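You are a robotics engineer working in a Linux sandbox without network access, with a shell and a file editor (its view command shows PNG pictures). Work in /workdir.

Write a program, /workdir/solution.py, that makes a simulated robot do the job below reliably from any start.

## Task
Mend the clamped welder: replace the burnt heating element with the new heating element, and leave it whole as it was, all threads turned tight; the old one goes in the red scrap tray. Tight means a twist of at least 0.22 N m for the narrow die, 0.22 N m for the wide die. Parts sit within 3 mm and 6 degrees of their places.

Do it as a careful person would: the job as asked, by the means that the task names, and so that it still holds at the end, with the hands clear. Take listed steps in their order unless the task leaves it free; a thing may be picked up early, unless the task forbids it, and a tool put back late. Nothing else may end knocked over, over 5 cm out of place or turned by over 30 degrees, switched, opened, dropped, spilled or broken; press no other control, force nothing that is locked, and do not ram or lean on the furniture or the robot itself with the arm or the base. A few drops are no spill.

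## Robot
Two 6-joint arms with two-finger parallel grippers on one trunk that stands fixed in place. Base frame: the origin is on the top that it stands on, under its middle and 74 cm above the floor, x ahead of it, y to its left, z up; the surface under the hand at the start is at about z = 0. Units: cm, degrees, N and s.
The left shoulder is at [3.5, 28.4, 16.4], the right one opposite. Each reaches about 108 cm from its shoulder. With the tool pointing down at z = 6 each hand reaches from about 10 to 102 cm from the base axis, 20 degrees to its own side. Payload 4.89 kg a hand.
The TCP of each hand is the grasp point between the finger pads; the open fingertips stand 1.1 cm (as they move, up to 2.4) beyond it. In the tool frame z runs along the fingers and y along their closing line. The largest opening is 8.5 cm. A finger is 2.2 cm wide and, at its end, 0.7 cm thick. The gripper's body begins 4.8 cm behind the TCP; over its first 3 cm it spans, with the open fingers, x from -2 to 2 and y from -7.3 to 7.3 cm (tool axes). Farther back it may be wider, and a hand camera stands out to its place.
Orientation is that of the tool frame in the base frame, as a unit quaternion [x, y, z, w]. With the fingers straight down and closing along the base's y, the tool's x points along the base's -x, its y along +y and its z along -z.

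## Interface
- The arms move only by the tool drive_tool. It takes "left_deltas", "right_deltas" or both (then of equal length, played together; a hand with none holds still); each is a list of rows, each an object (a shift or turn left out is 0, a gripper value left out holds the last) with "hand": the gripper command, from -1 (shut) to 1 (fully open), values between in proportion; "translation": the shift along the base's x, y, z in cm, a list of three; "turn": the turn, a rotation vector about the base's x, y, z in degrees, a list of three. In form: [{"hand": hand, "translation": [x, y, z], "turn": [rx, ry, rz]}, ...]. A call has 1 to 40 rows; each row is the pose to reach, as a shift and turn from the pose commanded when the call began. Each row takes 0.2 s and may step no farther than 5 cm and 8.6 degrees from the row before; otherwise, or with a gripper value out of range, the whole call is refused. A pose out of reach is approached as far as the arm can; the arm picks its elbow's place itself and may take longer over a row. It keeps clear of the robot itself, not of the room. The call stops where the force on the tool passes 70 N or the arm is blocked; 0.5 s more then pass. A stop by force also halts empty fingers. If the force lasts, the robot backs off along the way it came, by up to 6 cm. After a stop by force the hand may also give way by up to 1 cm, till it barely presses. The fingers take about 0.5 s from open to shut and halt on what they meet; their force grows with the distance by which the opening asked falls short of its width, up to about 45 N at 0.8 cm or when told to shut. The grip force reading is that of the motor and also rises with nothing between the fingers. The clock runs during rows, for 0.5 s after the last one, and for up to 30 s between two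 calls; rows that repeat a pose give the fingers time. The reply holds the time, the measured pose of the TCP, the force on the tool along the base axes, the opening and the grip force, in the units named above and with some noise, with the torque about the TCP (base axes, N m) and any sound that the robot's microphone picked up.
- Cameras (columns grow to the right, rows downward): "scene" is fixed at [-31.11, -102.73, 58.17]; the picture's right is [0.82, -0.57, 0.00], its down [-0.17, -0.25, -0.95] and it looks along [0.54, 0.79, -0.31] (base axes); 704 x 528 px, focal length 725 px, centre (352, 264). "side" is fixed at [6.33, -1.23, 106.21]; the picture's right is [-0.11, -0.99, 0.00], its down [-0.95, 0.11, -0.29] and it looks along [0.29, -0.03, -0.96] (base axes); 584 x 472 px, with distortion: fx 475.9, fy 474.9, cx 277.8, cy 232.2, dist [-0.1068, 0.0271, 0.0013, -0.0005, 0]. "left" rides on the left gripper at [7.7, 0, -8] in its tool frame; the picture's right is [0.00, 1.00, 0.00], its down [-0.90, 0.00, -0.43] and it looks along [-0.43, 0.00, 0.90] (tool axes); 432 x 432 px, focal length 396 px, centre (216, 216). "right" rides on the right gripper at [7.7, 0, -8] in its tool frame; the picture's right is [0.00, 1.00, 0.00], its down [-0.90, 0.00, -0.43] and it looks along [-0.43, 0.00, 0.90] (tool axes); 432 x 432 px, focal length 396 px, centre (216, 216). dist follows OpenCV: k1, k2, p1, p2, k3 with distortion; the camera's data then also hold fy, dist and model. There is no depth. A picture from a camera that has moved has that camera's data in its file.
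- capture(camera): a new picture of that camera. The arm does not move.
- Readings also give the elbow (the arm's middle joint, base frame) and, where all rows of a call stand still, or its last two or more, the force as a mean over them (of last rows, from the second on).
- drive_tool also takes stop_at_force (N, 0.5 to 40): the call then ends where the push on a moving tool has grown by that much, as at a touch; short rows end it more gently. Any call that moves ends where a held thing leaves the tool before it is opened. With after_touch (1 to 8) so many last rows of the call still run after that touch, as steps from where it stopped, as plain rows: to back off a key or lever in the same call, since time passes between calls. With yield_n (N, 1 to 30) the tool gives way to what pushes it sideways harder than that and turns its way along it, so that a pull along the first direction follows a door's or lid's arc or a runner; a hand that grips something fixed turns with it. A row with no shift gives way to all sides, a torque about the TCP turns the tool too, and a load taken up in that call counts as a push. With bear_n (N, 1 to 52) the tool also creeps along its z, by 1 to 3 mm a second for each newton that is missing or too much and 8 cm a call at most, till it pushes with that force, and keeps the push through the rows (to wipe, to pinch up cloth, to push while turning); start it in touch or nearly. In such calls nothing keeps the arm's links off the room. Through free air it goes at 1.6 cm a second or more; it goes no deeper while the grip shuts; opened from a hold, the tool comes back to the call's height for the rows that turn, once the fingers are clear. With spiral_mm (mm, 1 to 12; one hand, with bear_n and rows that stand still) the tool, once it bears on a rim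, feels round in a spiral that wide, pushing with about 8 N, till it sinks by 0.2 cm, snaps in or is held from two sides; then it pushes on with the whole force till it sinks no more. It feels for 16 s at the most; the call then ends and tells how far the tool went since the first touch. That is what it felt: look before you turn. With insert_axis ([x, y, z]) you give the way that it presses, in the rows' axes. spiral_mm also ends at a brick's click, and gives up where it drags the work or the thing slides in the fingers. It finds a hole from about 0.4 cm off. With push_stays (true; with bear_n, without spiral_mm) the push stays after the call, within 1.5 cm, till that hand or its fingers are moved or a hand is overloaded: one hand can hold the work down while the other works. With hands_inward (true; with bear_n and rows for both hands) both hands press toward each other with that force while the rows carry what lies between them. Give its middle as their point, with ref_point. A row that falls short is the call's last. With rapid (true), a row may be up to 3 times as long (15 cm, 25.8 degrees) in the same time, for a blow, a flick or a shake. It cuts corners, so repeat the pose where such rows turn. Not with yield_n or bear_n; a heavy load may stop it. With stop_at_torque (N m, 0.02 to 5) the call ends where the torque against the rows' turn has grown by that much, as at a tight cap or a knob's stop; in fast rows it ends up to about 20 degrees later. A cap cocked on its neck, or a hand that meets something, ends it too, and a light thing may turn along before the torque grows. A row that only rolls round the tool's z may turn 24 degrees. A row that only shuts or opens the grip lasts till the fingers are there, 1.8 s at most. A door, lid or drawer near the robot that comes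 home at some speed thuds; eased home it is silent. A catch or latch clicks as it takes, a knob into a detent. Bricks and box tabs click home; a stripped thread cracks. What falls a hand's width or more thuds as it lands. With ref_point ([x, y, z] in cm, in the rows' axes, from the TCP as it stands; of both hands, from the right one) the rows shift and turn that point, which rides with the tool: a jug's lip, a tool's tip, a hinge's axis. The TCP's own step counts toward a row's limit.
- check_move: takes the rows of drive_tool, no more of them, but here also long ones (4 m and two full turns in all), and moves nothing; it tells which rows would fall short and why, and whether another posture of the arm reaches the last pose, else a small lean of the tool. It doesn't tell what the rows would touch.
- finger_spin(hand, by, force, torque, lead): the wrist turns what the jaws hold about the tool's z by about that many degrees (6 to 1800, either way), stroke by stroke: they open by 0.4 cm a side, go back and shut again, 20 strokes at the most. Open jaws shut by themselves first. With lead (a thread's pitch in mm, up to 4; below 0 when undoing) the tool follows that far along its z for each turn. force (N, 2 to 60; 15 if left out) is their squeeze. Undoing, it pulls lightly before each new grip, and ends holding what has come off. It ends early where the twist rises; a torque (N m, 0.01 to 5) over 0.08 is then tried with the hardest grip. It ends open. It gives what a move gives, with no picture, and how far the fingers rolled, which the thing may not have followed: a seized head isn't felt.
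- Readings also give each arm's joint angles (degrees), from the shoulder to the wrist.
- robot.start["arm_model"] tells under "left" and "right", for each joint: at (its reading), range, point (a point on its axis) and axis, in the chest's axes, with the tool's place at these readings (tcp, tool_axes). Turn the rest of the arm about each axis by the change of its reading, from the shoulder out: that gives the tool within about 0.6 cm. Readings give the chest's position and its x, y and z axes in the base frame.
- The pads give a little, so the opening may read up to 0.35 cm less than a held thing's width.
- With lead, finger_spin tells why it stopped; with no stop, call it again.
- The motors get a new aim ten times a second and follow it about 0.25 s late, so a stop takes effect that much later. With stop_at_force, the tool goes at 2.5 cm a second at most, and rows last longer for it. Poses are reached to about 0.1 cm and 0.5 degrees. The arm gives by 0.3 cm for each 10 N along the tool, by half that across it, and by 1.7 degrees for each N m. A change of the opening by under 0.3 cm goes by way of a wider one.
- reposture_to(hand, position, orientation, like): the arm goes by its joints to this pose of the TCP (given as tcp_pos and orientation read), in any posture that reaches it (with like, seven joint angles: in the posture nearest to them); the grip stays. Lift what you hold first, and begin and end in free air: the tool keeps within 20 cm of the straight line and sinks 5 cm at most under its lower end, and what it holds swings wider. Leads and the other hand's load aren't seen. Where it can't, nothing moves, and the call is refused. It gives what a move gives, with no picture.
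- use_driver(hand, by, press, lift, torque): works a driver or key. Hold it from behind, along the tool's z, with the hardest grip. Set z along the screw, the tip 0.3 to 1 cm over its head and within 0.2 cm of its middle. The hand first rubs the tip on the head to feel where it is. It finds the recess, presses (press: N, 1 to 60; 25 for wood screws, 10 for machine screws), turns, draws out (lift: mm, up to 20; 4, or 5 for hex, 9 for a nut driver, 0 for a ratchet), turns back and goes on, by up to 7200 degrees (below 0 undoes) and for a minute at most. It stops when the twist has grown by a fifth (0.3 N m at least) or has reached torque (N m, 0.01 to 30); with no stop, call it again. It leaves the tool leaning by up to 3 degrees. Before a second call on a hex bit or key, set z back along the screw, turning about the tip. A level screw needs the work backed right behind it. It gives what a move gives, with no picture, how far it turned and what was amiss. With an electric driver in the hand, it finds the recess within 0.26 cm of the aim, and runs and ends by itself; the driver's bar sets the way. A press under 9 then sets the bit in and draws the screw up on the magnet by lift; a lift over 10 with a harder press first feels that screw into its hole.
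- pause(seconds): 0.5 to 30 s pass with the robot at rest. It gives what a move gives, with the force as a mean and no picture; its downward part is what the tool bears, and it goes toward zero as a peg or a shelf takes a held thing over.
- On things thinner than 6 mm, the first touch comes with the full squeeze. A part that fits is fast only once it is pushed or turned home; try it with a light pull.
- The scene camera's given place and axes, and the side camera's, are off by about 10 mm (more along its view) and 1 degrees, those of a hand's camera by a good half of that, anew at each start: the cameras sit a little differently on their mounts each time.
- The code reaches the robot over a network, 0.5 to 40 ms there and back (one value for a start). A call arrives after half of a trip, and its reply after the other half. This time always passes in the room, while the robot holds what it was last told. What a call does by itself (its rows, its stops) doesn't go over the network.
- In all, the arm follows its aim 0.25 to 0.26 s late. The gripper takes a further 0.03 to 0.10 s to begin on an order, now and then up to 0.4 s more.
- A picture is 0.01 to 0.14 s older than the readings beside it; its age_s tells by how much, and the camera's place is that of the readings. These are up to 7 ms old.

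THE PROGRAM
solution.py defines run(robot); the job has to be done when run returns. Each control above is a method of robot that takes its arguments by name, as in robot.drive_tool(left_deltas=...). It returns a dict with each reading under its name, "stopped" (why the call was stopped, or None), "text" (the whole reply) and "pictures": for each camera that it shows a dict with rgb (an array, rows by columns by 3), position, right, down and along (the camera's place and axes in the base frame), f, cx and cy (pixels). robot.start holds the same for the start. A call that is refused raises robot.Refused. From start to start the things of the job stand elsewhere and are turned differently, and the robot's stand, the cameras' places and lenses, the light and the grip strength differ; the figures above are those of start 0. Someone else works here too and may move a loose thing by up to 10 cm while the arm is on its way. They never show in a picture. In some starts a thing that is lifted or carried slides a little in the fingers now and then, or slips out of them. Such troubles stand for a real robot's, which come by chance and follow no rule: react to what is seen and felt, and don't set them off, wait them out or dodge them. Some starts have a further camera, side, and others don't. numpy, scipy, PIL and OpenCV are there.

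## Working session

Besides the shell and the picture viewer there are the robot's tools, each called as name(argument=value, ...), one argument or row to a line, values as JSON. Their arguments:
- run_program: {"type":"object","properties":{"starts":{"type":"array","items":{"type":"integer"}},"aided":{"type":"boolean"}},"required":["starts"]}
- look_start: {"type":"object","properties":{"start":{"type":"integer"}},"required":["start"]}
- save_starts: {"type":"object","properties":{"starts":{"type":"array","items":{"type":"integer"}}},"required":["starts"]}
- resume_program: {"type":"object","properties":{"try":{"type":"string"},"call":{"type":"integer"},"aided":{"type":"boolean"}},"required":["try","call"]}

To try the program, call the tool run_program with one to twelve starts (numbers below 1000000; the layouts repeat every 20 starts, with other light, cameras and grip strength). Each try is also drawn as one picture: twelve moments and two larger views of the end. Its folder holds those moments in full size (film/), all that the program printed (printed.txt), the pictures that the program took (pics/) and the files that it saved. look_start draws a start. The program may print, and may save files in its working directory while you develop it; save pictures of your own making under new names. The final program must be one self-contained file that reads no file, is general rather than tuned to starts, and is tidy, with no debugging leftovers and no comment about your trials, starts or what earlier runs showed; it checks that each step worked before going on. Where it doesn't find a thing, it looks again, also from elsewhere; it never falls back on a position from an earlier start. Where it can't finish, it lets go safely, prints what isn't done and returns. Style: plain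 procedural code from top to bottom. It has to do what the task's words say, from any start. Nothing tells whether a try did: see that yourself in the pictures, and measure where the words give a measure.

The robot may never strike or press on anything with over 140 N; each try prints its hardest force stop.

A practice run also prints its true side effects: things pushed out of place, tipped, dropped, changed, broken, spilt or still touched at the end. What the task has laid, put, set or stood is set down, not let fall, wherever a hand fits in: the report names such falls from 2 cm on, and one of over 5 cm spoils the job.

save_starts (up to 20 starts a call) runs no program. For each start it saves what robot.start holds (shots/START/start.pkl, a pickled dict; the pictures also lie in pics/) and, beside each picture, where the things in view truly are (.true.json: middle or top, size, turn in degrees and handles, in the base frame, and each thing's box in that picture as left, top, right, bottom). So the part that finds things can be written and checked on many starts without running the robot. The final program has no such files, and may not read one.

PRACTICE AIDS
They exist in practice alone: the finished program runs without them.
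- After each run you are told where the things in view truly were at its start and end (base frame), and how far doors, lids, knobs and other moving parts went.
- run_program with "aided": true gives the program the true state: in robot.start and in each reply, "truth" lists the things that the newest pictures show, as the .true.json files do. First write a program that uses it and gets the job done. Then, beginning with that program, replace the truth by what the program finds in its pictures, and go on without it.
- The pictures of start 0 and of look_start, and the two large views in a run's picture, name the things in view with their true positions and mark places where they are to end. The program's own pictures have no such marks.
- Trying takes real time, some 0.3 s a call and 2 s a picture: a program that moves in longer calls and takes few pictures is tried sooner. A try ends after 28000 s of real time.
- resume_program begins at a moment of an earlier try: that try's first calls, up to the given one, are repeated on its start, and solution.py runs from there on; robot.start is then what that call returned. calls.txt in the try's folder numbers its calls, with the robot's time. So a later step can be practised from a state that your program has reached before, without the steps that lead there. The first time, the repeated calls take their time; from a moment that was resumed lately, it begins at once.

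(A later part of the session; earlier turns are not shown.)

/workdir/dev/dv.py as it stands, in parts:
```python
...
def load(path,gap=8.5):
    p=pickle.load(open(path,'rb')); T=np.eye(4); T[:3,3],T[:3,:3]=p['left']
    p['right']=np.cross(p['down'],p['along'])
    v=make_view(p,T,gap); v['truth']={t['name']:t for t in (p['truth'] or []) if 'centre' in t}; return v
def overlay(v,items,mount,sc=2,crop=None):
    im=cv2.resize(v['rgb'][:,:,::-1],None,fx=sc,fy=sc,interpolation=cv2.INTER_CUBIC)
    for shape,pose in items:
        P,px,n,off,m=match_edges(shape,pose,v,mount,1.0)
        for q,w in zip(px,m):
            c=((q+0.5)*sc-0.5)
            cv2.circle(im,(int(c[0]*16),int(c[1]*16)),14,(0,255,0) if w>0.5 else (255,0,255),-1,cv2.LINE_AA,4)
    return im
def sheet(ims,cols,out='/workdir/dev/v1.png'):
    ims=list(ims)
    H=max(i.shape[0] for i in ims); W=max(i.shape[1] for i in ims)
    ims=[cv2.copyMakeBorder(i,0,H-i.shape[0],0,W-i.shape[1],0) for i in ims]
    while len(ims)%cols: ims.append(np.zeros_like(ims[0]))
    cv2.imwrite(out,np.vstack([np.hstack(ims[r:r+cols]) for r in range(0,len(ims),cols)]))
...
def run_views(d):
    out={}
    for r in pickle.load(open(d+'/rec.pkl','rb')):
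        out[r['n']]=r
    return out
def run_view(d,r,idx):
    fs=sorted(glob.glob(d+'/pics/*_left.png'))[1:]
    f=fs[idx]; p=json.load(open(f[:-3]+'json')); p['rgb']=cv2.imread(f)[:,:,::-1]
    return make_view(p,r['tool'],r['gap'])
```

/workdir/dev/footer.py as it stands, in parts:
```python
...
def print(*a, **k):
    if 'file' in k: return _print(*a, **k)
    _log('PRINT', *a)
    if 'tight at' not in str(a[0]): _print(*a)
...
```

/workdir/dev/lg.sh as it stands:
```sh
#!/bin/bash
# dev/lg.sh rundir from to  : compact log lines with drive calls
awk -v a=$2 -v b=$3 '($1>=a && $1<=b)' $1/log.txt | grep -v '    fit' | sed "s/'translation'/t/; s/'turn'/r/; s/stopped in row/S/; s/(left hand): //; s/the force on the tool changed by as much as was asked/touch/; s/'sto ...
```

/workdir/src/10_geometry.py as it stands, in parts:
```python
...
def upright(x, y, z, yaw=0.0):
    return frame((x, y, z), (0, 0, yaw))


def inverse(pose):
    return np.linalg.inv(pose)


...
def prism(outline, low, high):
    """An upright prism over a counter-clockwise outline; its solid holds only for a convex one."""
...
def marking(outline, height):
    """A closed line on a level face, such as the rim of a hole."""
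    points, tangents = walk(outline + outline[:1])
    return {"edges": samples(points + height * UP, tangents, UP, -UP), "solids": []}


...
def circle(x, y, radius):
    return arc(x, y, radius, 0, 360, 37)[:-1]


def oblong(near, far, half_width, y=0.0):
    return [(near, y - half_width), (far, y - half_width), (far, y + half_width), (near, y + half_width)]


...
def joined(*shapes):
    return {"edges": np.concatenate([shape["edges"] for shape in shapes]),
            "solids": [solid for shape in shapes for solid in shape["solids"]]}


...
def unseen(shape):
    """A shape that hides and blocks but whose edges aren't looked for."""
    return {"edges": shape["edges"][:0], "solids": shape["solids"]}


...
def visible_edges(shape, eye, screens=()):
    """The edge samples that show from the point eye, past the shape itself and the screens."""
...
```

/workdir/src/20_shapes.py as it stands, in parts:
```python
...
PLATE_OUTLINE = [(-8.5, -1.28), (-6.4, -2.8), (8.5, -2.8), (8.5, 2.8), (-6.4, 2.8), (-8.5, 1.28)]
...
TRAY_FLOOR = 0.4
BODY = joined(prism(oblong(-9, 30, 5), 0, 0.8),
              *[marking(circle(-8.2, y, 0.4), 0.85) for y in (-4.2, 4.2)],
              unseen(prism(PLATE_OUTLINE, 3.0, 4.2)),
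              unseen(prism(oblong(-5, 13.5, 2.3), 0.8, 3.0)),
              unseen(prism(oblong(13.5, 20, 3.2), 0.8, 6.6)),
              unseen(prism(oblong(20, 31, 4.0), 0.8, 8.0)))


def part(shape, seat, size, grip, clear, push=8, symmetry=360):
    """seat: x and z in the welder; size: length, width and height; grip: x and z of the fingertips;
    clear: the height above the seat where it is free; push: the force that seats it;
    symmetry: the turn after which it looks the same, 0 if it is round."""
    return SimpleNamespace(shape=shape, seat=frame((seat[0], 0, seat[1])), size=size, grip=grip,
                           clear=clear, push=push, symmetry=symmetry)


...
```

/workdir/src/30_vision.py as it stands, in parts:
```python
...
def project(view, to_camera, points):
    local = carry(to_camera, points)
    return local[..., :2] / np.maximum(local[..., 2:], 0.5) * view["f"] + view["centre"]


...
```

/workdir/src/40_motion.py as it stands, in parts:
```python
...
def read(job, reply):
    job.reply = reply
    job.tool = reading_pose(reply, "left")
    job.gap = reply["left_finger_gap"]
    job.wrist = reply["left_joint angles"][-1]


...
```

run_program(
  starts=[41,42,43,44,45,46,47,48,49,50],
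  aided=true,
)

```text
start 41: the program ran to its end; ended at 736 s after 465 calls; force stops 0; side effects: none; picture: runs/021_start41/film.png
truly, at the start (base frame, cm): new heating element middle [46.0, 13.9, 1.2], turned -84.0 degrees; upper half plate middle [38.2, -3.0, 4.8], turned -90.0 degrees; terminal guard middle [38.2, -14.1, 4.4], turned -90.0 degrees; narrow die middle [38.2, 1.0, 6.9], turned -90.0 degrees; wide die middle [38.2, -7.0, 7.2], turned -90.0 degrees; red scrap tray top [31.2, 19.1, 0.4], turned -84.0 degrees; leaflet middle [62.3, -9.3, 13.3], turned -89.0 degrees; red scrap tray middle [31.2, 19.1, 1.1], turned -84.0 degrees
truly, at the end (base frame, cm): new heating element middle [38.2, -5.4, 4.7], turned -90.0 degrees; upper half plate middle [38.1, -3.0, 4.8], turned -90.0 degrees; terminal guard middle [38.2, -14.1, 4.4], turned -90.0 degrees; narrow die middle [38.2, 1.0, 6.9], turned 163.0 degrees; wide die middle [38.2, -7.0, 7.2], turned 136.0 degrees; burnt heating element middle [31.3, 19.2, 1.3], turned -85.0 degrees; red scrap tray top [31.2, 19.1, 0.4], turned -84.0 degrees; leaflet middle [62.3, -9.3, 13.3], turned -89.0 degrees; red scrap tray middle [31.2, 19.1, 1.1], turned -84.0 degrees
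The welder is mended.
t=736

start 42: the program ran to its end; ended at 860 s after 524 calls; force stops 0; side effects: none; picture: runs/021_start42/film.png
truly, at the start (base frame, cm): new heating element middle [44.0, 18.2, 1.8], turned -95.0 degrees; upper half plate middle [38.2, -3.0, 4.8], turned -90.0 degrees; terminal guard middle [38.2, -14.1, 4.4], turned -90.0 degrees; narrow die middle [38.2, 1.0, 6.9], turned -90.0 degrees; wide die middle [38.2, -7.0, 7.2], turned -90.0 degrees; red scrap tray top [28.7, 21.5, 0.4], turned -90.0 degrees; leaflet middle [61.6, -3.3, 13.3], turned -90.0 degrees
truly, at the end (base frame, cm): new heating element middle [44.0, 18.2, 1.8], turned -95.0 degrees; upper half plate middle [26.2, -3.5, 0.6], turned -90.0 degrees; porcelain bridge middle [26.2, -22.5, 0.6], turned -90.0 degrees; terminal guard middle [26.3, -17.1, 1.8], turned -90.0 degrees; narrow die middle [16.7, 1.0, 1.5], turned -169.0 degrees; wide die middle [16.8, -6.9, 1.8], turned -165.0 degrees; burnt heating element middle [16.3, 14.8, 0.9], turned -90.0 degrees; red scrap tray middle [28.7, 21.5, 1.1], turned -90.0 degrees
setback: the burnt heating element doesn't go into the tray
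setback: the burnt heating element doesn't go into the tray
setback: the burnt heating element doesn't go into the tray
setback: the burnt heating element doesn't go into the tray
setback: the burnt heating element doesn't go into the tray
setback: the burnt heating element doesn't go into the tray
Stopped: too many setbacks with the burnt heating element. Not done: put the burnt heating element in the tray; fit the new heating element; fit the porcelain bridge; fit the upper half plate; fit the terminal guard; screw on the wide die; screw on the narrow die.
t=860

start 43: the program ran to its end; ended at 810 s after 509 calls; force stops 0; side effects: none; picture: runs/021_start43/film.png
truly, at the start (base frame, cm): new heating element middle [43.1, 31.1, 2.1], turned 84.0 degrees; upper half plate middle [38.2, 2.0, 4.8], turned -90.0 degrees; terminal guard middle [38.2, -9.1, 4.4], turned -90.0 degrees; narrow die middle [38.2, 6.0, 6.9], turned -90.0 degrees; wide die middle [38.2, -2.0, 7.2], turned -90.0 degrees; red scrap tray top [28.7, 26.5, 0.4], turned -90.0 degrees; leaflet middle [57.2, -3.8, 13.3], turned -92.0 degrees; red scrap tray middle [28.7, 26.5, 1.1], turned -90.0 degrees
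truly, at the end (base frame, cm): new heating element middle [43.1, 31.1, 2.1], turned 84.0 degrees; upper half plate middle [26.3, 1.5, 0.6], turned -90.0 degrees; porcelain bridge middle [26.1, -17.4, 0.6], turned -90.0 degrees; terminal guard middle [26.2, -11.9, 1.8], turned -90.0 degrees; narrow die middle [16.7, 6.1, 1.5], turned -174.0 degrees; wide die middle [16.7, -2.1, 1.8], turned -170.0 degrees; burnt heating element middle [16.2, 20.0, 0.9], turned -90.0 degrees; red scrap tray top [28.7, 26.5, 0.4], turned -90.0 degrees; red scrap tray middle [28.7, 26.5, 1.1], turned -90.0 degrees; leaflet middle [57.2, -3.8, 13.3], turned -92.0 degrees
setback: the burnt heating element doesn't go into the tray
setback: the burnt heating element doesn't go into the tray
setback: the burnt heating element doesn't go into the tray
setback: the burnt heating element doesn't go into the tray
setback: the burnt heating element doesn't go into the tray
setback: the burnt heating element doesn't go into the tray
Stopped: too many setbacks with the burnt heating element. Not done: put the burnt heating element in the tray; fit the new heating element; fit the porcelain bridge; fit the upper half plate; fit the terminal guard; screw on the wide die; screw on the narrow die.
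t=810

start 44: the program ran to its end; ended at 817 s after 503 calls; force stops 0; side effects: none; picture: runs/021_start44/film.png
truly, at the start (base frame, cm): new heating element middle [42.6, 16.8, 1.9], turned 68.0 degrees; upper half plate middle [38.2, -3.0, 4.8], turned -90.0 degrees; terminal guard middle [38.2, -14.1, 4.4], turned -90.0 degrees; narrow die middle [38.2, 1.0, 6.9], turned -90.0 degrees; wide die middle [38.2, -7.0, 7.2], turned -90.0 degrees; red scrap tray top [28.7, 21.5, 0.4], turned -90.0 degrees; leaflet middle [61.3, -0.7, 13.3], turned -91.0 degrees
truly, at the end (base frame, cm): new heating element middle [42.6, 16.8, 1.9], turned 68.0 degrees; upper half plate middle [26.3, -3.6, 0.6], turned -90.0 degrees; porcelain bridge middle [26.3, -21.9, 0.6], turned -90.0 degrees; terminal guard middle [26.3, -16.4, 1.8], turned -90.0 degrees; narrow die middle [16.8, 1.0, 1.5], turned -170.0 degrees; wide die middle [16.7, -7.0, 1.8], turned -167.0 degrees; burnt heating element middle [16.2, 15.1, 0.9], turned -90.0 degrees; red scrap tray top [28.7, 21.5, 0.4], turned -90.0 degrees; red scrap tray middle [28.7, 21.5, 1.1], turned -90.0 degrees
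setback: the burnt heating element doesn't go into the tray
setback: the burnt heating element doesn't go into the tray
setback: the burnt heating element doesn't go into the tray
setback: the burnt heating element doesn't go into the tray
setback: the burnt heating element doesn't go into the tray
setback: the burnt heating element doesn't go into the tray
Stopped: too many setbacks with the burnt heating element. Not done: put the burnt heating element in the tray; fit the new heating element; fit the porcelain bridge; fit the upper half plate; fit the terminal guard; screw on the wide die; screw on the narrow die.
t=817

start 45: the program ran to its end; ended at 822 s after 533 calls; force stops 0; side effects: none; picture: runs/021_start45/film.png
truly, at the start (base frame, cm): new heating element middle [45.5, 32.1, 1.8], turned -72.0 degrees; upper half plate middle [38.2, 7.0, 4.8], turned -90.0 degrees; terminal guard middle [38.2, -4.1, 4.4], turned -90.0 degrees; narrow die middle [38.2, 11.0, 6.9], turned -90.0 degrees; wide die middle [38.2, 3.0, 7.2], turned -90.0 degrees; red scrap tray top [28.7, 31.5, 0.4], turned -90.0 degrees; leaflet middle [58.2, -3.1, 13.3], turned -88.0 degrees; red scrap tray middle [28.7, 31.5, 1.1], turned -90.0 degrees
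truly, at the end (base frame, cm): 
setback: the wide die slipped out of the fingers
setback: the burnt heating element doesn't go into the tray
setback: there is no room to grip the burnt heating element
setback: there is no room to grip the burnt heating element
setback: there is no room to grip the burnt heating element
setback: there is no room to grip the burnt heating element
setback: there is no room to grip the burnt heating element
Stopped: too many setbacks with the burnt heating element. Not done: put the burnt heating element in the tray; fit the new heating element; fit the porcelain bridge; fit the upper half plate; fit the terminal guard; screw on the wide die; screw on the narrow die.
t=822

start 46: the program ran to its end; ended at 374 s after 234 calls; force stops 0; side effects: none; picture: runs/021_start46/film.png
truly, at the start (base frame, cm): new heating element middle [41.9, 20.6, 1.7], turned 109.0 degrees; upper half plate middle [33.2, 7.0, 4.8], turned -90.0 degrees; terminal guard middle [33.2, -4.1, 4.4], turned -90.0 degrees; narrow die middle [33.2, 11.0, 6.9], turned -90.0 degrees; wide die middle [33.2, 3.0, 7.2], turned -90.0 degrees; red scrap tray top [23.7, 31.5, 0.4], turned -90.0 degrees; leaflet middle [58.1, 8.0, 13.3], turned -90.0 degrees; red scrap tray middle [23.7, 31.5, 1.1], turned -90.0 degrees
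truly, at the end (base frame, cm): new heating element middle [41.9, 20.6, 1.7], turned 109.0 degrees; upper half plate middle [21.3, 7.1, 0.6], turned -90.0 degrees; terminal guard middle [21.4, -6.6, 1.8], turned -90.0 degrees; narrow die middle [46.1, 35.1, 1.5], turned -174.0 degrees; wide die middle [21.0, -17.6, 1.8], turned -168.0 degrees; burnt heating element middle [33.2, 4.7, 4.7], turned -90.0 degrees; red scrap tray top [23.7, 31.5, 0.4], turned -90.0 degrees; red scrap tray middle [23.7, 31.5, 1.1], turned -90.0 degrees
setback: the arm fell short of its aim
setback: the arm fell short of its aim
setback: the arm fell short of its aim
setback: the arm fell short of its aim
setback: the arm fell short of its aim
setback: the arm fell short of its aim
Stopped: too many setbacks with the burnt heating element. Not done: put the burnt heating element in the tray; fit the new heating element; fit the porcelain bridge; fit the upper half plate; fit the terminal guard; screw on the wide die; screw on the narrow die.
t=374

start 47: the program ran to its end; ended at 464 s after 324 calls; force stops 0; side effects: none; picture: runs/021_start47/film.png
truly, at the start (base frame, cm): new heating element middle [39.3, 25.8, 1.8], turned -179.0 degrees; upper half plate middle [28.2, -3.0, 4.8], turned -90.0 degrees; terminal guard middle [28.2, -14.1, 4.4], turned -90.0 degrees; narrow die middle [28.2, 1.0, 6.9], turned -90.0 degrees; wide die middle [28.2, -7.0, 7.2], turned -90.0 degrees; red scrap tray top [18.7, 21.5, 0.4], turned -90.0 degrees; leaflet middle [46.9, -4.8, 13.3], turned -91.0 degrees
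truly, at the end (base frame, cm): new heating element middle [39.3, 25.8, 1.8], turned -179.0 degrees; upper half plate middle [28.2, -3.0, 4.8], turned -90.0 degrees; terminal guard middle [28.2, -14.1, 4.4], turned -90.0 degrees; narrow die middle [40.3, 39.8, 1.5], turned -165.0 degrees; wide die middle [28.2, -7.0, 7.9], turned 38.0 degrees; red scrap tray top [18.7, 21.5, 0.4], turned -90.0 degrees; red scrap tray middle [18.7, 21.5, 1.1], turned -90.0 degrees; leaflet middle [46.9, -4.8, 13.3], turned -91.0 degrees
setback: the wide die slipped out of the fingers
setback: the wide die wasn't found
setback: the arm fell short of its aim
setback: there is no room to grip the wide die
setback: there is no room to grip the wide die
setback: there is no room to grip the wide die
Stopped: too many setbacks with the wide die. Not done: take off the wide die; take off the terminal guard; take off the upper half plate; take off the porcelain bridge; put the burnt heating element in the tray; fit the new heating element; fit the porcelain bridge; fit the upper half plate; fit the terminal guard; screw on the wide die; screw on the narrow die.
t=464

start 48: the program ran to its end; ended at 575 s after 363 calls; force stops 0; side effects: rp burnt was dropped, not set down; picture: runs/021_start48/film.png
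truly, at the start (base frame, cm): new heating element middle [35.7, 26.7, 2.5], turned -90.0 degrees; upper half plate middle [33.2, 2.0, 4.8], turned -90.0 degrees; terminal guard middle [33.2, -9.1, 4.4], turned -90.0 degrees; narrow die middle [33.2, 6.0, 6.9], turned -90.0 degrees; wide die middle [33.2, -2.0, 7.2], turned -90.0 degrees; red scrap tray top [23.7, 26.5, 0.4], turned -90.0 degrees; leaflet middle [50.8, -7.2, 13.3], turned -87.0 degrees
truly, at the end (base frame, cm): new heating element middle [35.7, 26.7, 2.5], turned -90.0 degrees; upper half plate middle [21.3, 1.3, 0.6], turned -90.0 degrees; porcelain bridge middle [21.1, -17.0, 0.6], turned -90.0 degrees; terminal guard middle [21.3, -11.5, 1.8], turned -90.0 degrees; narrow die middle [46.0, 19.5, 1.5], turned -175.0 degrees; wide die middle [28.8, -33.6, 1.8], turned -167.0 degrees; burnt heating element middle [26.9, 50.2, 0.5], turned -88.0 degrees; red scrap tray top [23.7, 26.5, 0.4], turned -90.0 degrees; red scrap tray middle [23.7, 26.5, 1.1], turned -90.0 degrees
setback: the burnt heating element slipped out of the fingers
setback: the arm fell short of its aim
setback: the arm fell short of its aim
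setback: the arm fell short of its aim
setback: the arm fell short of its aim
setback: the arm fell short of its aim
Stopped: too many setbacks with the burnt heating element. Not done: put the burnt heating element in the tray; fit the new heating element; fit the porcelain bridge; fit the upper half plate; fit the terminal guard; screw on the wide die; screw on the narrow die.
t=575

start 49: the program ran to its end; ended at 359 s after 230 calls; force stops 0; side effects: none; picture: runs/021_start49/film.png
truly, at the start (base frame, cm): new heating element middle [40.7, 22.7, 1.8], turned -115.0 degrees; upper half plate middle [33.2, -3.0, 4.8], turned -90.0 degrees; terminal guard middle [33.2, -14.1, 4.4], turned -90.0 degrees; narrow die middle [33.2, 1.0, 6.9], turned -90.0 degrees; wide die middle [33.2, -7.0, 7.2], turned -90.0 degrees; red scrap tray top [23.7, 21.5, 0.4], turned -90.0 degrees; leaflet middle [58.1, -2.0, 13.3], turned -90.0 degrees
truly, at the end (base frame, cm): new heating element middle [40.7, 22.7, 1.8], turned -115.0 degrees; upper half plate middle [21.3, -3.5, 0.6], turned -90.0 degrees; porcelain bridge middle [27.6, -36.9, 0.6], turned -90.0 degrees; terminal guard middle [21.1, -17.1, 1.8], turned -90.0 degrees; narrow die middle [45.0, 37.5, 1.5], turned -169.0 degrees; wide die middle [35.6, 38.7, 1.8], turned -166.0 degrees; burnt heating element middle [33.2, -5.3, 4.7], turned -90.0 degrees; red scrap tray top [23.7, 21.5, 0.4], turned -90.0 degrees
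setback: the arm fell short of its aim
setback: the arm fell short of its aim
setback: the arm fell short of its aim
setback: the arm fell short of its aim
setback: the arm fell short of its aim
setback: the arm fell short of its aim
Stopped: too many setbacks with the burnt heating element. Not done: put the burnt heating element in the tray; fit the new heating element; fit the porcelain bridge; fit the upper half plate; fit the terminal guard; screw on the wide die; screw on the narrow die.
t=359

start 50: the program ran to its end; ended at 353 s after 253 calls; force stops 0; side effects: none; picture: runs/021_start50/film.png
truly, at the start (base frame, cm): new heating element middle [43.9, 27.1, 2.0], turned -64.0 degrees; upper half plate middle [38.2, 2.0, 4.8], turned -90.0 degrees; terminal guard middle [38.2, -9.1, 4.4], turned -90.0 degrees; narrow die middle [38.2, 6.0, 6.9], turned -90.0 degrees; wide die middle [38.2, -2.0, 7.2], turned -90.0 degrees; red scrap tray top [28.7, 26.5, 0.4], turned -90.0 degrees; leaflet middle [62.4, 3.7, 13.3], turned -90.0 degrees; red scrap tray middle [28.7, 26.5, 1.1], turned -90.0 degrees
truly, at the end (base frame, cm): new heating element middle [43.9, 27.1, 2.0], turned -64.0 degrees; upper half plate middle [38.2, 2.0, 4.8], turned -90.0 degrees; terminal guard middle [38.2, -9.1, 4.4], turned -90.0 degrees; narrow die middle [37.9, 4.9, 7.5], turned 50.0 degrees; wide die middle [38.2, -2.0, 7.2], turned -90.0 degrees; burnt heating element middle [38.2, -0.3, 4.7], turned -90.0 degrees; red scrap tray top [28.7, 26.5, 0.4], turned -90.0 degrees; leaflet middle [62.4, 3.7, 13.3], turned -90.0 degrees; red scrap tray middle [28.7, 26.5, 1.1], turned -90.0 degrees
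setback: the narrow die slipped out of the fingers
setback: there is no room to grip the narrow die
setback: there is no room to grip the narrow die
setback: there is no room to grip the narrow die
setback: there is no room to grip the narrow die
setback: there is no room to grip the narrow die
Stopped: too many setbacks with the narrow die. Not done: take off the narrow die; take off the wide die; take off the terminal guard; take off the upper half plate; take off the porcelain bridge; put the burnt heating element in the tray; fit the new heating element; fit the porcelain bridge; fit the upper half plate; fit the terminal guard; screw on the wide die; screw on the narrow die.
t=353
```

```bash
cd /workdir; for s in 45 47 48 50; do echo == $s; n=$(grep -m1 'slipped' runs/021_start$s/log.txt | awk '{print $1}'); dev/lg.sh runs/021_start$s $((n-3)) $((n+1)) 200 | grep -v RAISED; grep -A200 -m1 slipped runs/021_start$s/log.txt | grep 'RECOG\|LOCATE\|CONFIRM' | head -4 | cut -c1-150; done
```

```text
== 45
 142  256.1   . 8 {t: [0.0, 0.0, 1.2]} {saf: 10} [38.17, 3.03, 10.6] F [0.1, -0.1, -0.4] T [0.01, 0.01, 0.0] g 4.85 0.0 j 163.9 
 142  256.1 FEEL wide die False [38.18  3.02  7.5 ] y128.9 t0.3 seat [-0.01  0.02  2.08]
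 143  257.7   . 5 {t: [0.0, 0.0, 2.0]} {saf: 35} [38.17, 3.04, 12.61] F [0.4, -0.2, -0.9] T [-0.03, 0.01, -0.01] g 4.85 38.6 j 163.9 
 143  257.7 FEEL wide die False [38.18  3.03  9.51] y128.9 t0.3 seat [-0.02  0.02  4.09]
 144  262.6   . 22 {t: [0.01, -0.01, 0.12], r: [0.2, -0.16, -153.24]} [38.23, 3.03, 12.71] F [-0.3, 0.2, -0.7] T [-0.02, 0.01, 0.0] g 4.85 38.8 j 10.6 
 145  266.3   . 19 {t: [-21.53, -0.02, -5.61], r: [-0.07, -0.05, -65.68]} [21.77, 3.2, 12.76] F [-0.3, -0.7, 0.3] T [0.0, 0.03, 0.0] g 0.0 33.2 j -40.7 S 16 the held thing left the tool; the commanded
 145  266.3 PRINT setback: the wide die slipped out of the fingers
 146  267.2   . 1 {'hand': -0.29} [21.84, 3.18, 12.75] F [0.0, -0.2, 0.0] T [-0.03, 0.01, 0.01] g 3.0 0.0 j -40.8 
 153  276.9 RECOG wide die [29.11  2.78  0.31] y-2.3 t2.9 0.40
 159  283.3 RECOG wide die [29.28  2.76 -0.06] y-1.2 t2.2 0.45
 162  288.5 RECOG wide die [30.59  4.59  2.41] y-0.4 t34.6 0.42
 168  295.9 RECOG wide die [29.26  2.73  0.15] y-0.3 t2.6 0.46
== 47
 147  253.2   . 14 {t: [-0.01, 0.01, 0.11], r: [0.0, 0.0, 328.0]} [28.17, -7.02, 9.28] F [0.0, 0.3, 0.0] T [0.0, -0.04, -0.02] g 4.95 39.6 j 163.9 
 148  255.3   . 8 {t: [0.0, 0.0, 1.2]} {saf: 10} [28.12, -6.98, 10.4] F [0.2, 0.0, -0.7] T [-0.03, 0.0, 0.01] g 4.95 39.2 j 163.8 
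 148  255.3 FEEL wide die False [28.13 -6.99  7.3 ] y112.6 t0.3 seat [ 0.   -0.05  1.89]
 149  256.9   . 5 {t: [0.0, 0.0, 2.0]} {saf: 35} [28.15, -7.09, 12.61] F [-0.3, -0.3, 2.0] T [-0.01, -0.03, 0.0] g 3.81 0.7 j 164.1 
 149  256.9 FEEL wide die False [28.17 -7.1   9.51] y112.7 t0.4 seat [ 0.11 -0.    4.1 ]
 150  257.6   . 22 {t: [0.02, -0.0, 0.11], r: [0.38, -0.01, -152.02]} [28.13, -7.07, 12.53] F [-0.1, 0.1, -0.3] T [-0.01, 0.01, 0.02] g 0.02 32.1 j 164.1 S 1 the held thing left the tool; the commande
 150  257.6 PRINT setback: the wide die slipped out of the fingers
 151  258.5   . 1 {'hand': -0.29} [28.13, -7.07, 12.53] F [-0.6, -1.1, 0.3] T [0.01, 0.0, 0.03] g 3.0 0.1 j 164.1 
 159  269.1 RECOG wide die [ 27.5  -20.89  -0.02] y0.4 t1.1 0.32
 162  274.3 RECOG wide die [41.13 40.46  0.74] y-2.9 t8.8 0.59
 168  280.3 RECOG wide die [29.82 24.3  -2.09] y-3.6 t17.3 0.40
 174  286.4 RECOG wide die [29.67 24.06 -0.54] y-2.8 t24.7 0.29
== 48
 332  540.0   . 10 {t: [-0.35, -3.14, 4.62], r: [24.92, 0.33, -0.33]} [23.16, 35.57, 26.54] F [-0.5, 0.2, -0.6] T [-0.04, 0.04, -0.03] g 4.79 37.0 j -79.4 
 333  540.8   . 1 {t: [0, 0, 0]} [23.15, 35.57, 26.54] F [0.5, 0.0, -1.5] T [-0.06, -0.02, 0.02] g 4.79 37.2 j -79.4 
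 335  543.5   . 11 {t: [0.07, 9.38, -4.59], r: [-24.83, -0.33, 0.26]} [23.37, 44.99, 24.21] F [-0.2, -0.1, 0.0] T [0.01, 0.01, 0.01] g 0.02 29.0 j -149.3 S 11 the held thing left the tool; the command
 335  543.5 PRINT setback: the burnt heating element slipped out of the fingers
 336  544.4   . 1 {'hand': -0.29} [23.37, 44.98, 24.21] F [-0.7, -0.3, -0.6] T [0.0, -0.01, -0.02] g 3.0 0.1 j -149.2 
== 50
  85  147.0   . 14 {t: [0.01, 0.01, 0.11], r: [0.0, 0.0, 328.0]} [38.26, 5.96, 9.34] F [0.3, 0.5, 0.0] T [-0.02, -0.01, -0.01] g 3.48 27.7 j 163.8 
  86  149.1   . 8 {t: [0.0, 0.0, 1.2]} {saf: 10} [38.23, 6.01, 10.51] F [1.2, -0.7, -1.2] T [0.03, 0.01, 0.03] g 3.48 26.9 j 163.8 
  86  149.1 FEEL narrow die False [38.23  6.    7.42] y131.8 t0.1 seat [ 0.07 -0.01  2.02]
  87  150.6   . 5 {t: [0.0, 0.0, 2.0]} {saf: 35} [38.31, 5.98, 12.54] F [-0.2, 0.2, -0.1] T [0.02, 0.02, -0.01] g 3.05 3.0 j 163.8 
  87  150.6 FEEL narrow die False [38.31  5.97  9.45] y131.8 t0.1 seat [0.1  0.07 4.05]
  88  151.7   . 22 {t: [-0.0, -0.01, 0.16], r: [-0.02, -0.11, -155.33]} [38.24, 6.04, 12.68] F [0.3, 0.0, -0.5] T [0.0, -0.01, -0.02] g 0.0 23.0 j 159.1 S 3 the held thing left the tool; the commanded
  88  151.7 PRINT setback: the narrow die slipped out of the fingers
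  89  152.6   . 1 {'hand': -0.29} [38.23, 6.04, 12.67] F [-0.1, 0.0, -0.2] T [0.02, -0.01, 0.04] g 3.0 0.1 j 159.1 
  97  163.6 RECOG narrow die [47.24 22.74 -1.35] y-6.2 t25.1 0.33
 100  168.3 RECOG narrow die [40.64 33.64  1.26] y-0.7 t2.1 0.57
 106  174.2 RECOG narrow die [41.34 33.56  0.54] y3.8 t23.6 0.51
 109  178.9 RECOG narrow die [40.94 32.99  2.88] y0.4 t22.1 0.37
```

```bash
cd /workdir && for s in 46 49; do echo == $s; n=$(grep -m1 'setback' runs/021_start$s/log.txt | awk '{print $1}'); dev/lg.sh runs/021_start$s $((n-2)) $((n)) 200 | grep -v RAISED; grep "^ *$n " runs/021_start$s/calls.txt | cut -c1-500; done; echo; n=$(grep -m1 'confirm RAISED' runs/021_start42/log.txt | awk '{print $1}'); grep "^ *$n " runs/021_start42/log.txt | cut -c1-200; head -c 600 runs/021_start42/calls.txt
```

```text
== 46
 205  343.4   . 1 {t: [0, 0, 0]} [26.75, 31.2, 26.44] F [-0.4, 0.2, 0.4] T [0.01, 0.0, 0.0] g 5.5 0.0 j -4.8 
 207  345.2   . 8 {t: [-9.26, 0.36, -4.53], r: [0.23, -25.07, 0.12]} [17.43, 31.75, 24.76] F [-0.2, 0.4, 0.0] T [-0.02, 0.01, 0.0] g 5.5 0.0 j -19.0 
 207  345.2 PRINT setback: the arm fell short of its aim
207 345.2 s drive_tool
== 49
 216  345.6   . 3 {t: [0.0, 0.0, 4.2], r: [0.0, 0.0, 0.0]} [27.73, -37.21, 6.59] F [0.0, -0.4, 1.1] T [-0.01, 0.0, 0.0] g 5.53 0.1 j -24.7 
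 216  345.6 DONE porcelain bridge park
 217  347.3   . 22 {t: [-0.8, 55.2, 19.91], r: [18.95, 17.5, 83.45]} [27.59, -37.27, 23.72] F [-0.3, 0.6, -0.4] T [0.02, 0.0, 0.0] g 5.53 0.0 j -24.6 
 218  348.4   . 3 {t: [-0.05, 3.45, 0.0], r: [0.06, 1.47, 5.3]} [27.52, -33.73, 23.75] F [0.6, -0.4, -0.5] T [0.01, 0.01, -0.03] g 5.53 0.0 j -20.9 
 218  348.4 PRINT setback: the arm fell short of its aim
218 348.4 s drive_tool

 217  371.2     fit 5 [217] [28.7  21.72 -0.05] y-89.5 t1.7 0.71
 217  371.2 confirm RAISED the scrap tray isn't where it was
1 2.4 s drive_tool
2 5.3 s drive_tool
3 6.1 s drive_tool
4 6.1 s capture
5 8.8 s drive_tool
6 9.6 s drive_tool
7 9.6 s capture
8 12.3 s drive_tool
9 13.0 s drive_tool
10 13.1 s capture
11 22.7 s drive_tool
12 23.5 s drive_tool
13 23.5 s capture
14 25.5 s drive_tool
15 26.3 s drive_tool
16 26.3 s capture
17 30.2 s drive_tool
18 30.9 s drive_tool
19 30.9 s capture
20 34.0 s drive_tool
21 34.7 s drive_tool
22 34.8 s capture
23 39.8 s drive_tool
24 40.7 s drive_tool
25 41.5 s drive_tool
26 41.5 s capture
27 45.2 s drive_tool
28 45.9 s drive_tool
29 46.0 s capture
30 50.0 s drive_tool
31 50.7 s dri
```

```bash
cd /workdir && cat > dev/t29.py <<'E'
exec(open('/workdir/dev/dv.py').read())
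ims=[]
for s,n0 in [(45,145),(47,150),(50,88)]:
    d='/workdir/runs/021_start%d'%s
    R=list(run_views(d).values()); k=0
    for i,r in enumerate(R):
        if r['n']>n0 and k<2:
            v=run_view(d,r,i); k+=1; ims.append(cv2.resize(v['rgb'][60:300,96:336,::-1],None,fx=1.5,fy=1.5)); print(s,{k:(t['centre'],t['tilt'],t['foot_top_z']) for k,t in r['truth'].items() if 'die' in k})
sheet(ims[::2]+ims[1::2],3)
E
python3 dev/t29.py; grep 'RECOG burnt\|LOCATE burnt' runs/021_start45/log.txt | head -3;  grep -B12 -m1 'no room to grip' runs/021_start45/log.txt | grep -v '   \. \|fit' | cut -c1-150; grep 'LOCATE wide\|CONFIRM wide' runs/021_start45/log.txt | cut -c1-150
```

```text
45 {'narrow die': ([16.7, 11.1, 1.5], 0, [0.0, 2.9]), 'wide die': ([29.2, 2.8, 1.8], 180, [0.0, 3.5])}
45 {'narrow die': ([16.7, 11.1, 1.5], 0, [0.0, 2.9]), 'wide die': ([29.2, 2.8, 1.8], 180, [0.0, 3.5])}
47 {'narrow die': ([40.3, 39.8, 1.5], 0, [0.0, 2.9]), 'wide die': ([28.2, -7.0, 7.9], 0, [6.2, 9.7])}
47 {'narrow die': ([40.3, 39.8, 1.5], 0, [0.0, 2.9]), 'wide die': ([28.2, -7.0, 7.9], 0, [6.2, 9.7])}
50 {'narrow die': ([37.9, 4.9, 7.5], 29, [5.2, 9.9]), 'wide die': ([38.2, -2.0, 7.2], 0, [5.4, 8.9])}
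50 {'narrow die': ([37.9, 4.9, 7.5], 29, [5.2, 9.9]), 'wide die': ([38.2, -2.0, 7.2], 0, [5.4, 8.9])}
 365  560.2 RECOG burnt heating element [38.47  2.59  0.68] y88.8 t16.6 0.56
 365  560.2 LOCATE burnt heating element [38.47  2.59  0.68] y88.8 t16.6 None
 372  568.9 RECOG burnt heating element [38.    2.99  0.7 ] y90.3 t14.9 0.16
 365  560.2 RECOG burnt heating element [38.47  2.59  0.68] y88.8 t16.6 0.56
 365  560.2 LOCATE burnt heating element [38.47  2.59  0.68] y88.8 t16.6 None
 365  560.2 choose_grip RAISED there is no room to grip the burnt heating element
  98  173.4 CONFIRM wide die [38.17  3.02  5.47] y-90.0 t0.4 d [-0.01  0.02  0.04] T [38.2, 3.0, 7.2] y-90.0 t0 z[5.4, 8.9]
 237  381.7 LOCATE wide die [29.18  2.78  0.07] y-89.9 t0.6 T [29.2, 2.8, 1.8] y-15.0 t180 z[0.0, 3.5]
 240  387.6 CONFIRM wide die [29.13  2.78  0.04] y-89.9 t0.3 d [-0.   -0.04 -0.03] T [29.2, 2.8, 1.8] y-15.0 t180 z[0.0, 3.5]
```

View /workdir/dev/v1.png

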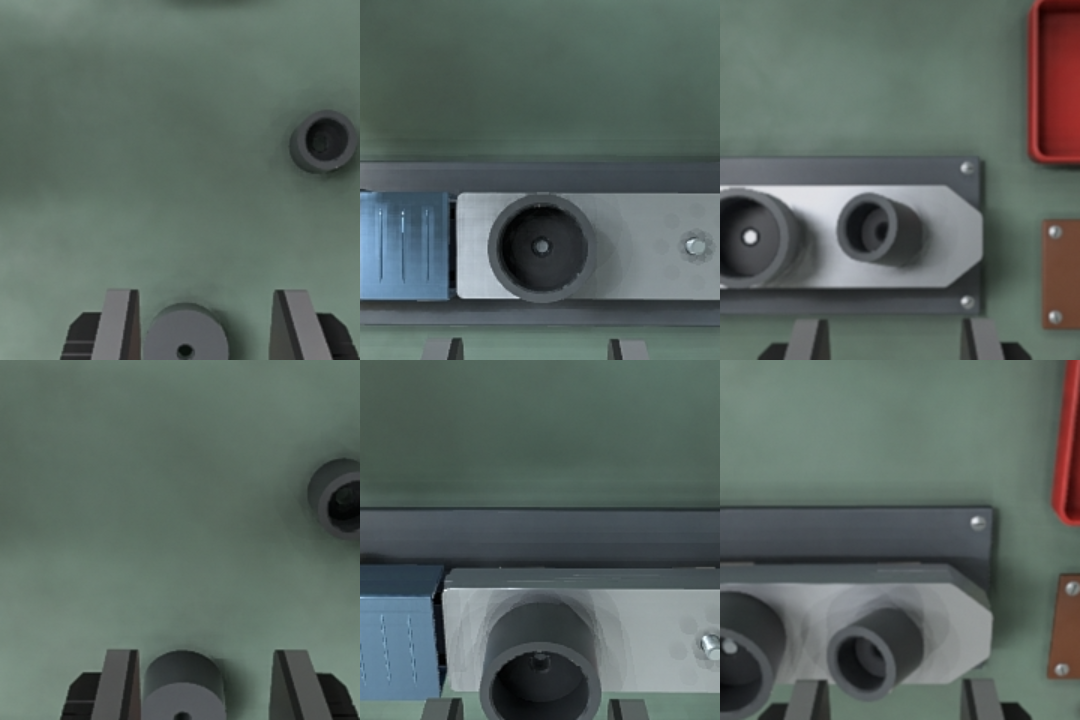

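```bash
cd /workdir
ls runs/00[2-9]_* runs/01[0-1]_* | tr '\n' ' ' | cut -c1-1500; python3 - <<'E'
import pickle
r=pickle.load(open('/workdir/runs/021_start50/rec.pkl','rb'))
print(r[-1]['truth']['narrow die'])
E
```

```text
runs/002_start0: calls.txt film film.png leaf_00.pkl leaf_00.png leaf_01.pkl leaf_01.png leaf_02.pkl leaf_02.png leaf_03.pkl leaf_03.png leaf_10.pkl leaf_10.png leaf_11.pkl leaf_11.png leaf_12.pkl leaf_12.png leaf_13.pkl leaf_13.png leaf_all.pkl leaf_all.png obl_a.pkl obl_a.png obl_b.pkl obl_b.png pics printed.txt solution.py top_a.pkl top_a.png top_all.pkl top_all.png top_b.pkl top_b.png top_new.pkl top_new.png top_rack.pkl top_rack.png  runs/003_start0: calls.txt film film.png n1.pkl n1.png pics printed.txt solution.py  runs/004_start0: calls.txt film film.png n2.pkl n2.png pics printed.txt solution.py  runs/005_start0: calls.txt film film.png n3.pkl n3.png pics printed.txt solution.py  runs/006_start0: calls.txt film film.png narr_held.pkl narr_held.png pics printed.txt solution.py wide_held.pkl wide_held.png  runs/007_start0: calls.txt film film.png pics printed.txt solution.py  runs/008_start0: calls.txt film film.png guard_held.pkl guard_held.png guard_pre.pkl guard_pre.png narr_held.pkl narr_held.png nodies.pkl nodies.png pics printed.txt solution.py wide_held.pkl wide_held.png  runs/009_start0: bridge_pre.pkl bridge_pre.png calls.txt film film.png noguard_obl.pkl noguard_obl.png noguard_top.pkl noguard_top.png noplate_obl.pkl noplate_obl.png noplate_obl2.pkl noplate_obl2.png noplate_top.pkl noplate_top.png noplate_top2.pkl noplate_top2.png pics plate_held.pkl plate_held.png plate_pre.pkl plate_pre.png printed.txt solution.py  runs/010_start0: bare_m90.pkl bare_m90.png
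{'name': 'narrow die', 'centre': [37.9, 4.9, 7.5], 'size': [3.5, 3.5, 2.9], 'yaw': 50.0, 'tilt': 29, 'foot_top_z': [5.2, 9.9]}
```

```bash
cd /workdir && cat > dev/t30.py <<'E'
exec(open('/workdir/dev/dv.py').read())
ims=[]
d='/workdir/runs/021_start41'
R=list(run_views(d).values())
for i,r in enumerate(R):
    if i in (4,6): ims.append(overlay(run_view(d,r,i),[],r['mount'],sc=1))
d='/workdir/runs/021_start45'
R=list(run_views(d).values())
for i,r in enumerate(R):
    if 358<r['n']<366: ims.append(overlay(run_view(d,r,i),[],r['mount'],sc=1))
d='/workdir/runs/020_start0'
R=list(run_views(d).values())
for i,r in enumerate(R):
    if r['n'] in (231,234,235,258): ims.append(overlay(run_view(d,r,i),[],r['mount'],sc=1))
sheet(ims[:6],3)
E
python3 dev/t30.py
```

```text
(no output)
```

View /workdir/dev/v1.png

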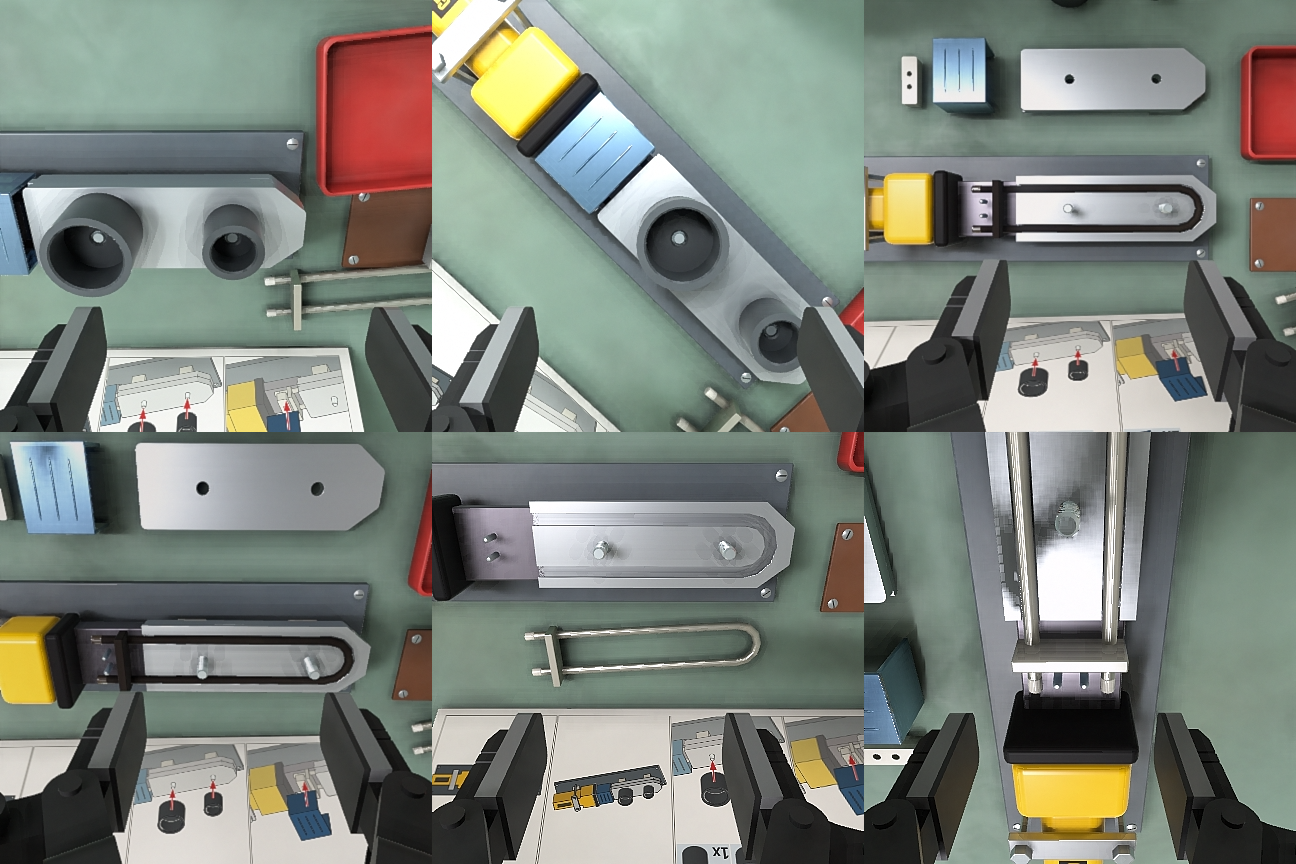

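```bash
cd /workdir && ls runs/010_start0/*.pkl runs/011_start0/*.pkl | xargs -n1 basename | tr '\n' ' '; python3 - <<'E'
p='/workdir/src/20_shapes.py'; s=open(p).read()
a=s.index("BODY = joined"); b=s.index("def part(")
s=s[:a]+'''BODY = joined(prism(oblong(-9, 30, 5), 0, 0.8),
              *[marking(circle(-8.2, y, 0.4), 0.85) for y in (-4.2, 4.2)],
              unseen(prism(PLATE_OUTLINE, 3.0, 4.2)),
              *[unseen(prism(oblong(x - 0.35, x + 0.35, 0.35), 4.2, 6.4)) for x in (-4, 4)],
              unseen(prism(oblong(8.5, 13.5, 2.3), 2.6, 3.5)),
              unseen(prism(oblong(11.05, 11.35, 0.75), 3.5, 5.3)),
              unseen(prism(oblong(13.5, 20, 3.0), 0.8, 6.6)),
              unseen(prism(oblong(20, 31, 4.0), 0.8, 8.0)))


'''+s[b:]
open(p,'w').write(s)
E
cat > dev/t31.py <<'E'
exec(open('/workdir/dev/dv.py').read())
W=upright(38.2,-3.08,0.01,-90); m=pickle.load(open('/workdir/runs/020_start0/rec.pkl','rb'))[-1]['mount']
sh=joined(prism(oblong(-9, 30, 5), 0, 0.8),prism(PLATE_OUTLINE, 3.0, 4.2),*[prism(oblong(x - 0.35, x + 0.35, 0.35), 4.2, 6.4) for x in (-4, 4)],prism(oblong(8.5, 13.5, 2.3), 2.6, 3.5),prism(oblong(11.05, 11.35, 0.75), 3.5, 5.3),prism(oblong(13.5, 20, 3.0), 0.8, 6.6),prism(oblong(20, 31, 4.0), 0.8, 8.0))
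ims=[]
for f in sorted(glob.glob('/workdir/runs/010_start0/bare*.pkl'))[:2]+['/workdir/runs/009_start0/noplate_obl.pkl','/workdir/runs/002_start0/obl_a.pkl']:
    v=load(f); im=cv2.resize(v['rgb'][:,:,::-1],None,fx=1.5,fy=1.5)
    cam=inverse(W)@v['camera']@m; e=visible_edges(sh,cam[:3,3])
    for q in project(v,inverse(cam),e[::2,0]): cv2.circle(im,tuple(((q+.5)*1.5).astype(int).tolist()),1,(0,255,0),-1)
    ims.append(im)
sheet(ims,2)
E
python3 dev/t31.py
```

```text
bare_m90.pkl bare_obl.pkl bare_obl2.pkl bare_top.pkl bare_top2.pkl bridge_held.pkl burnt_grip.pkl burnt_held.pkl burnt_pre.pkl nobridge_obl.pkl nobridge_top.pkl new h_over.pkl new_held.pkl new_in.pkl new_pre.pkl porce_over.pkl termi_over.pkl upper_over.pkl 
```

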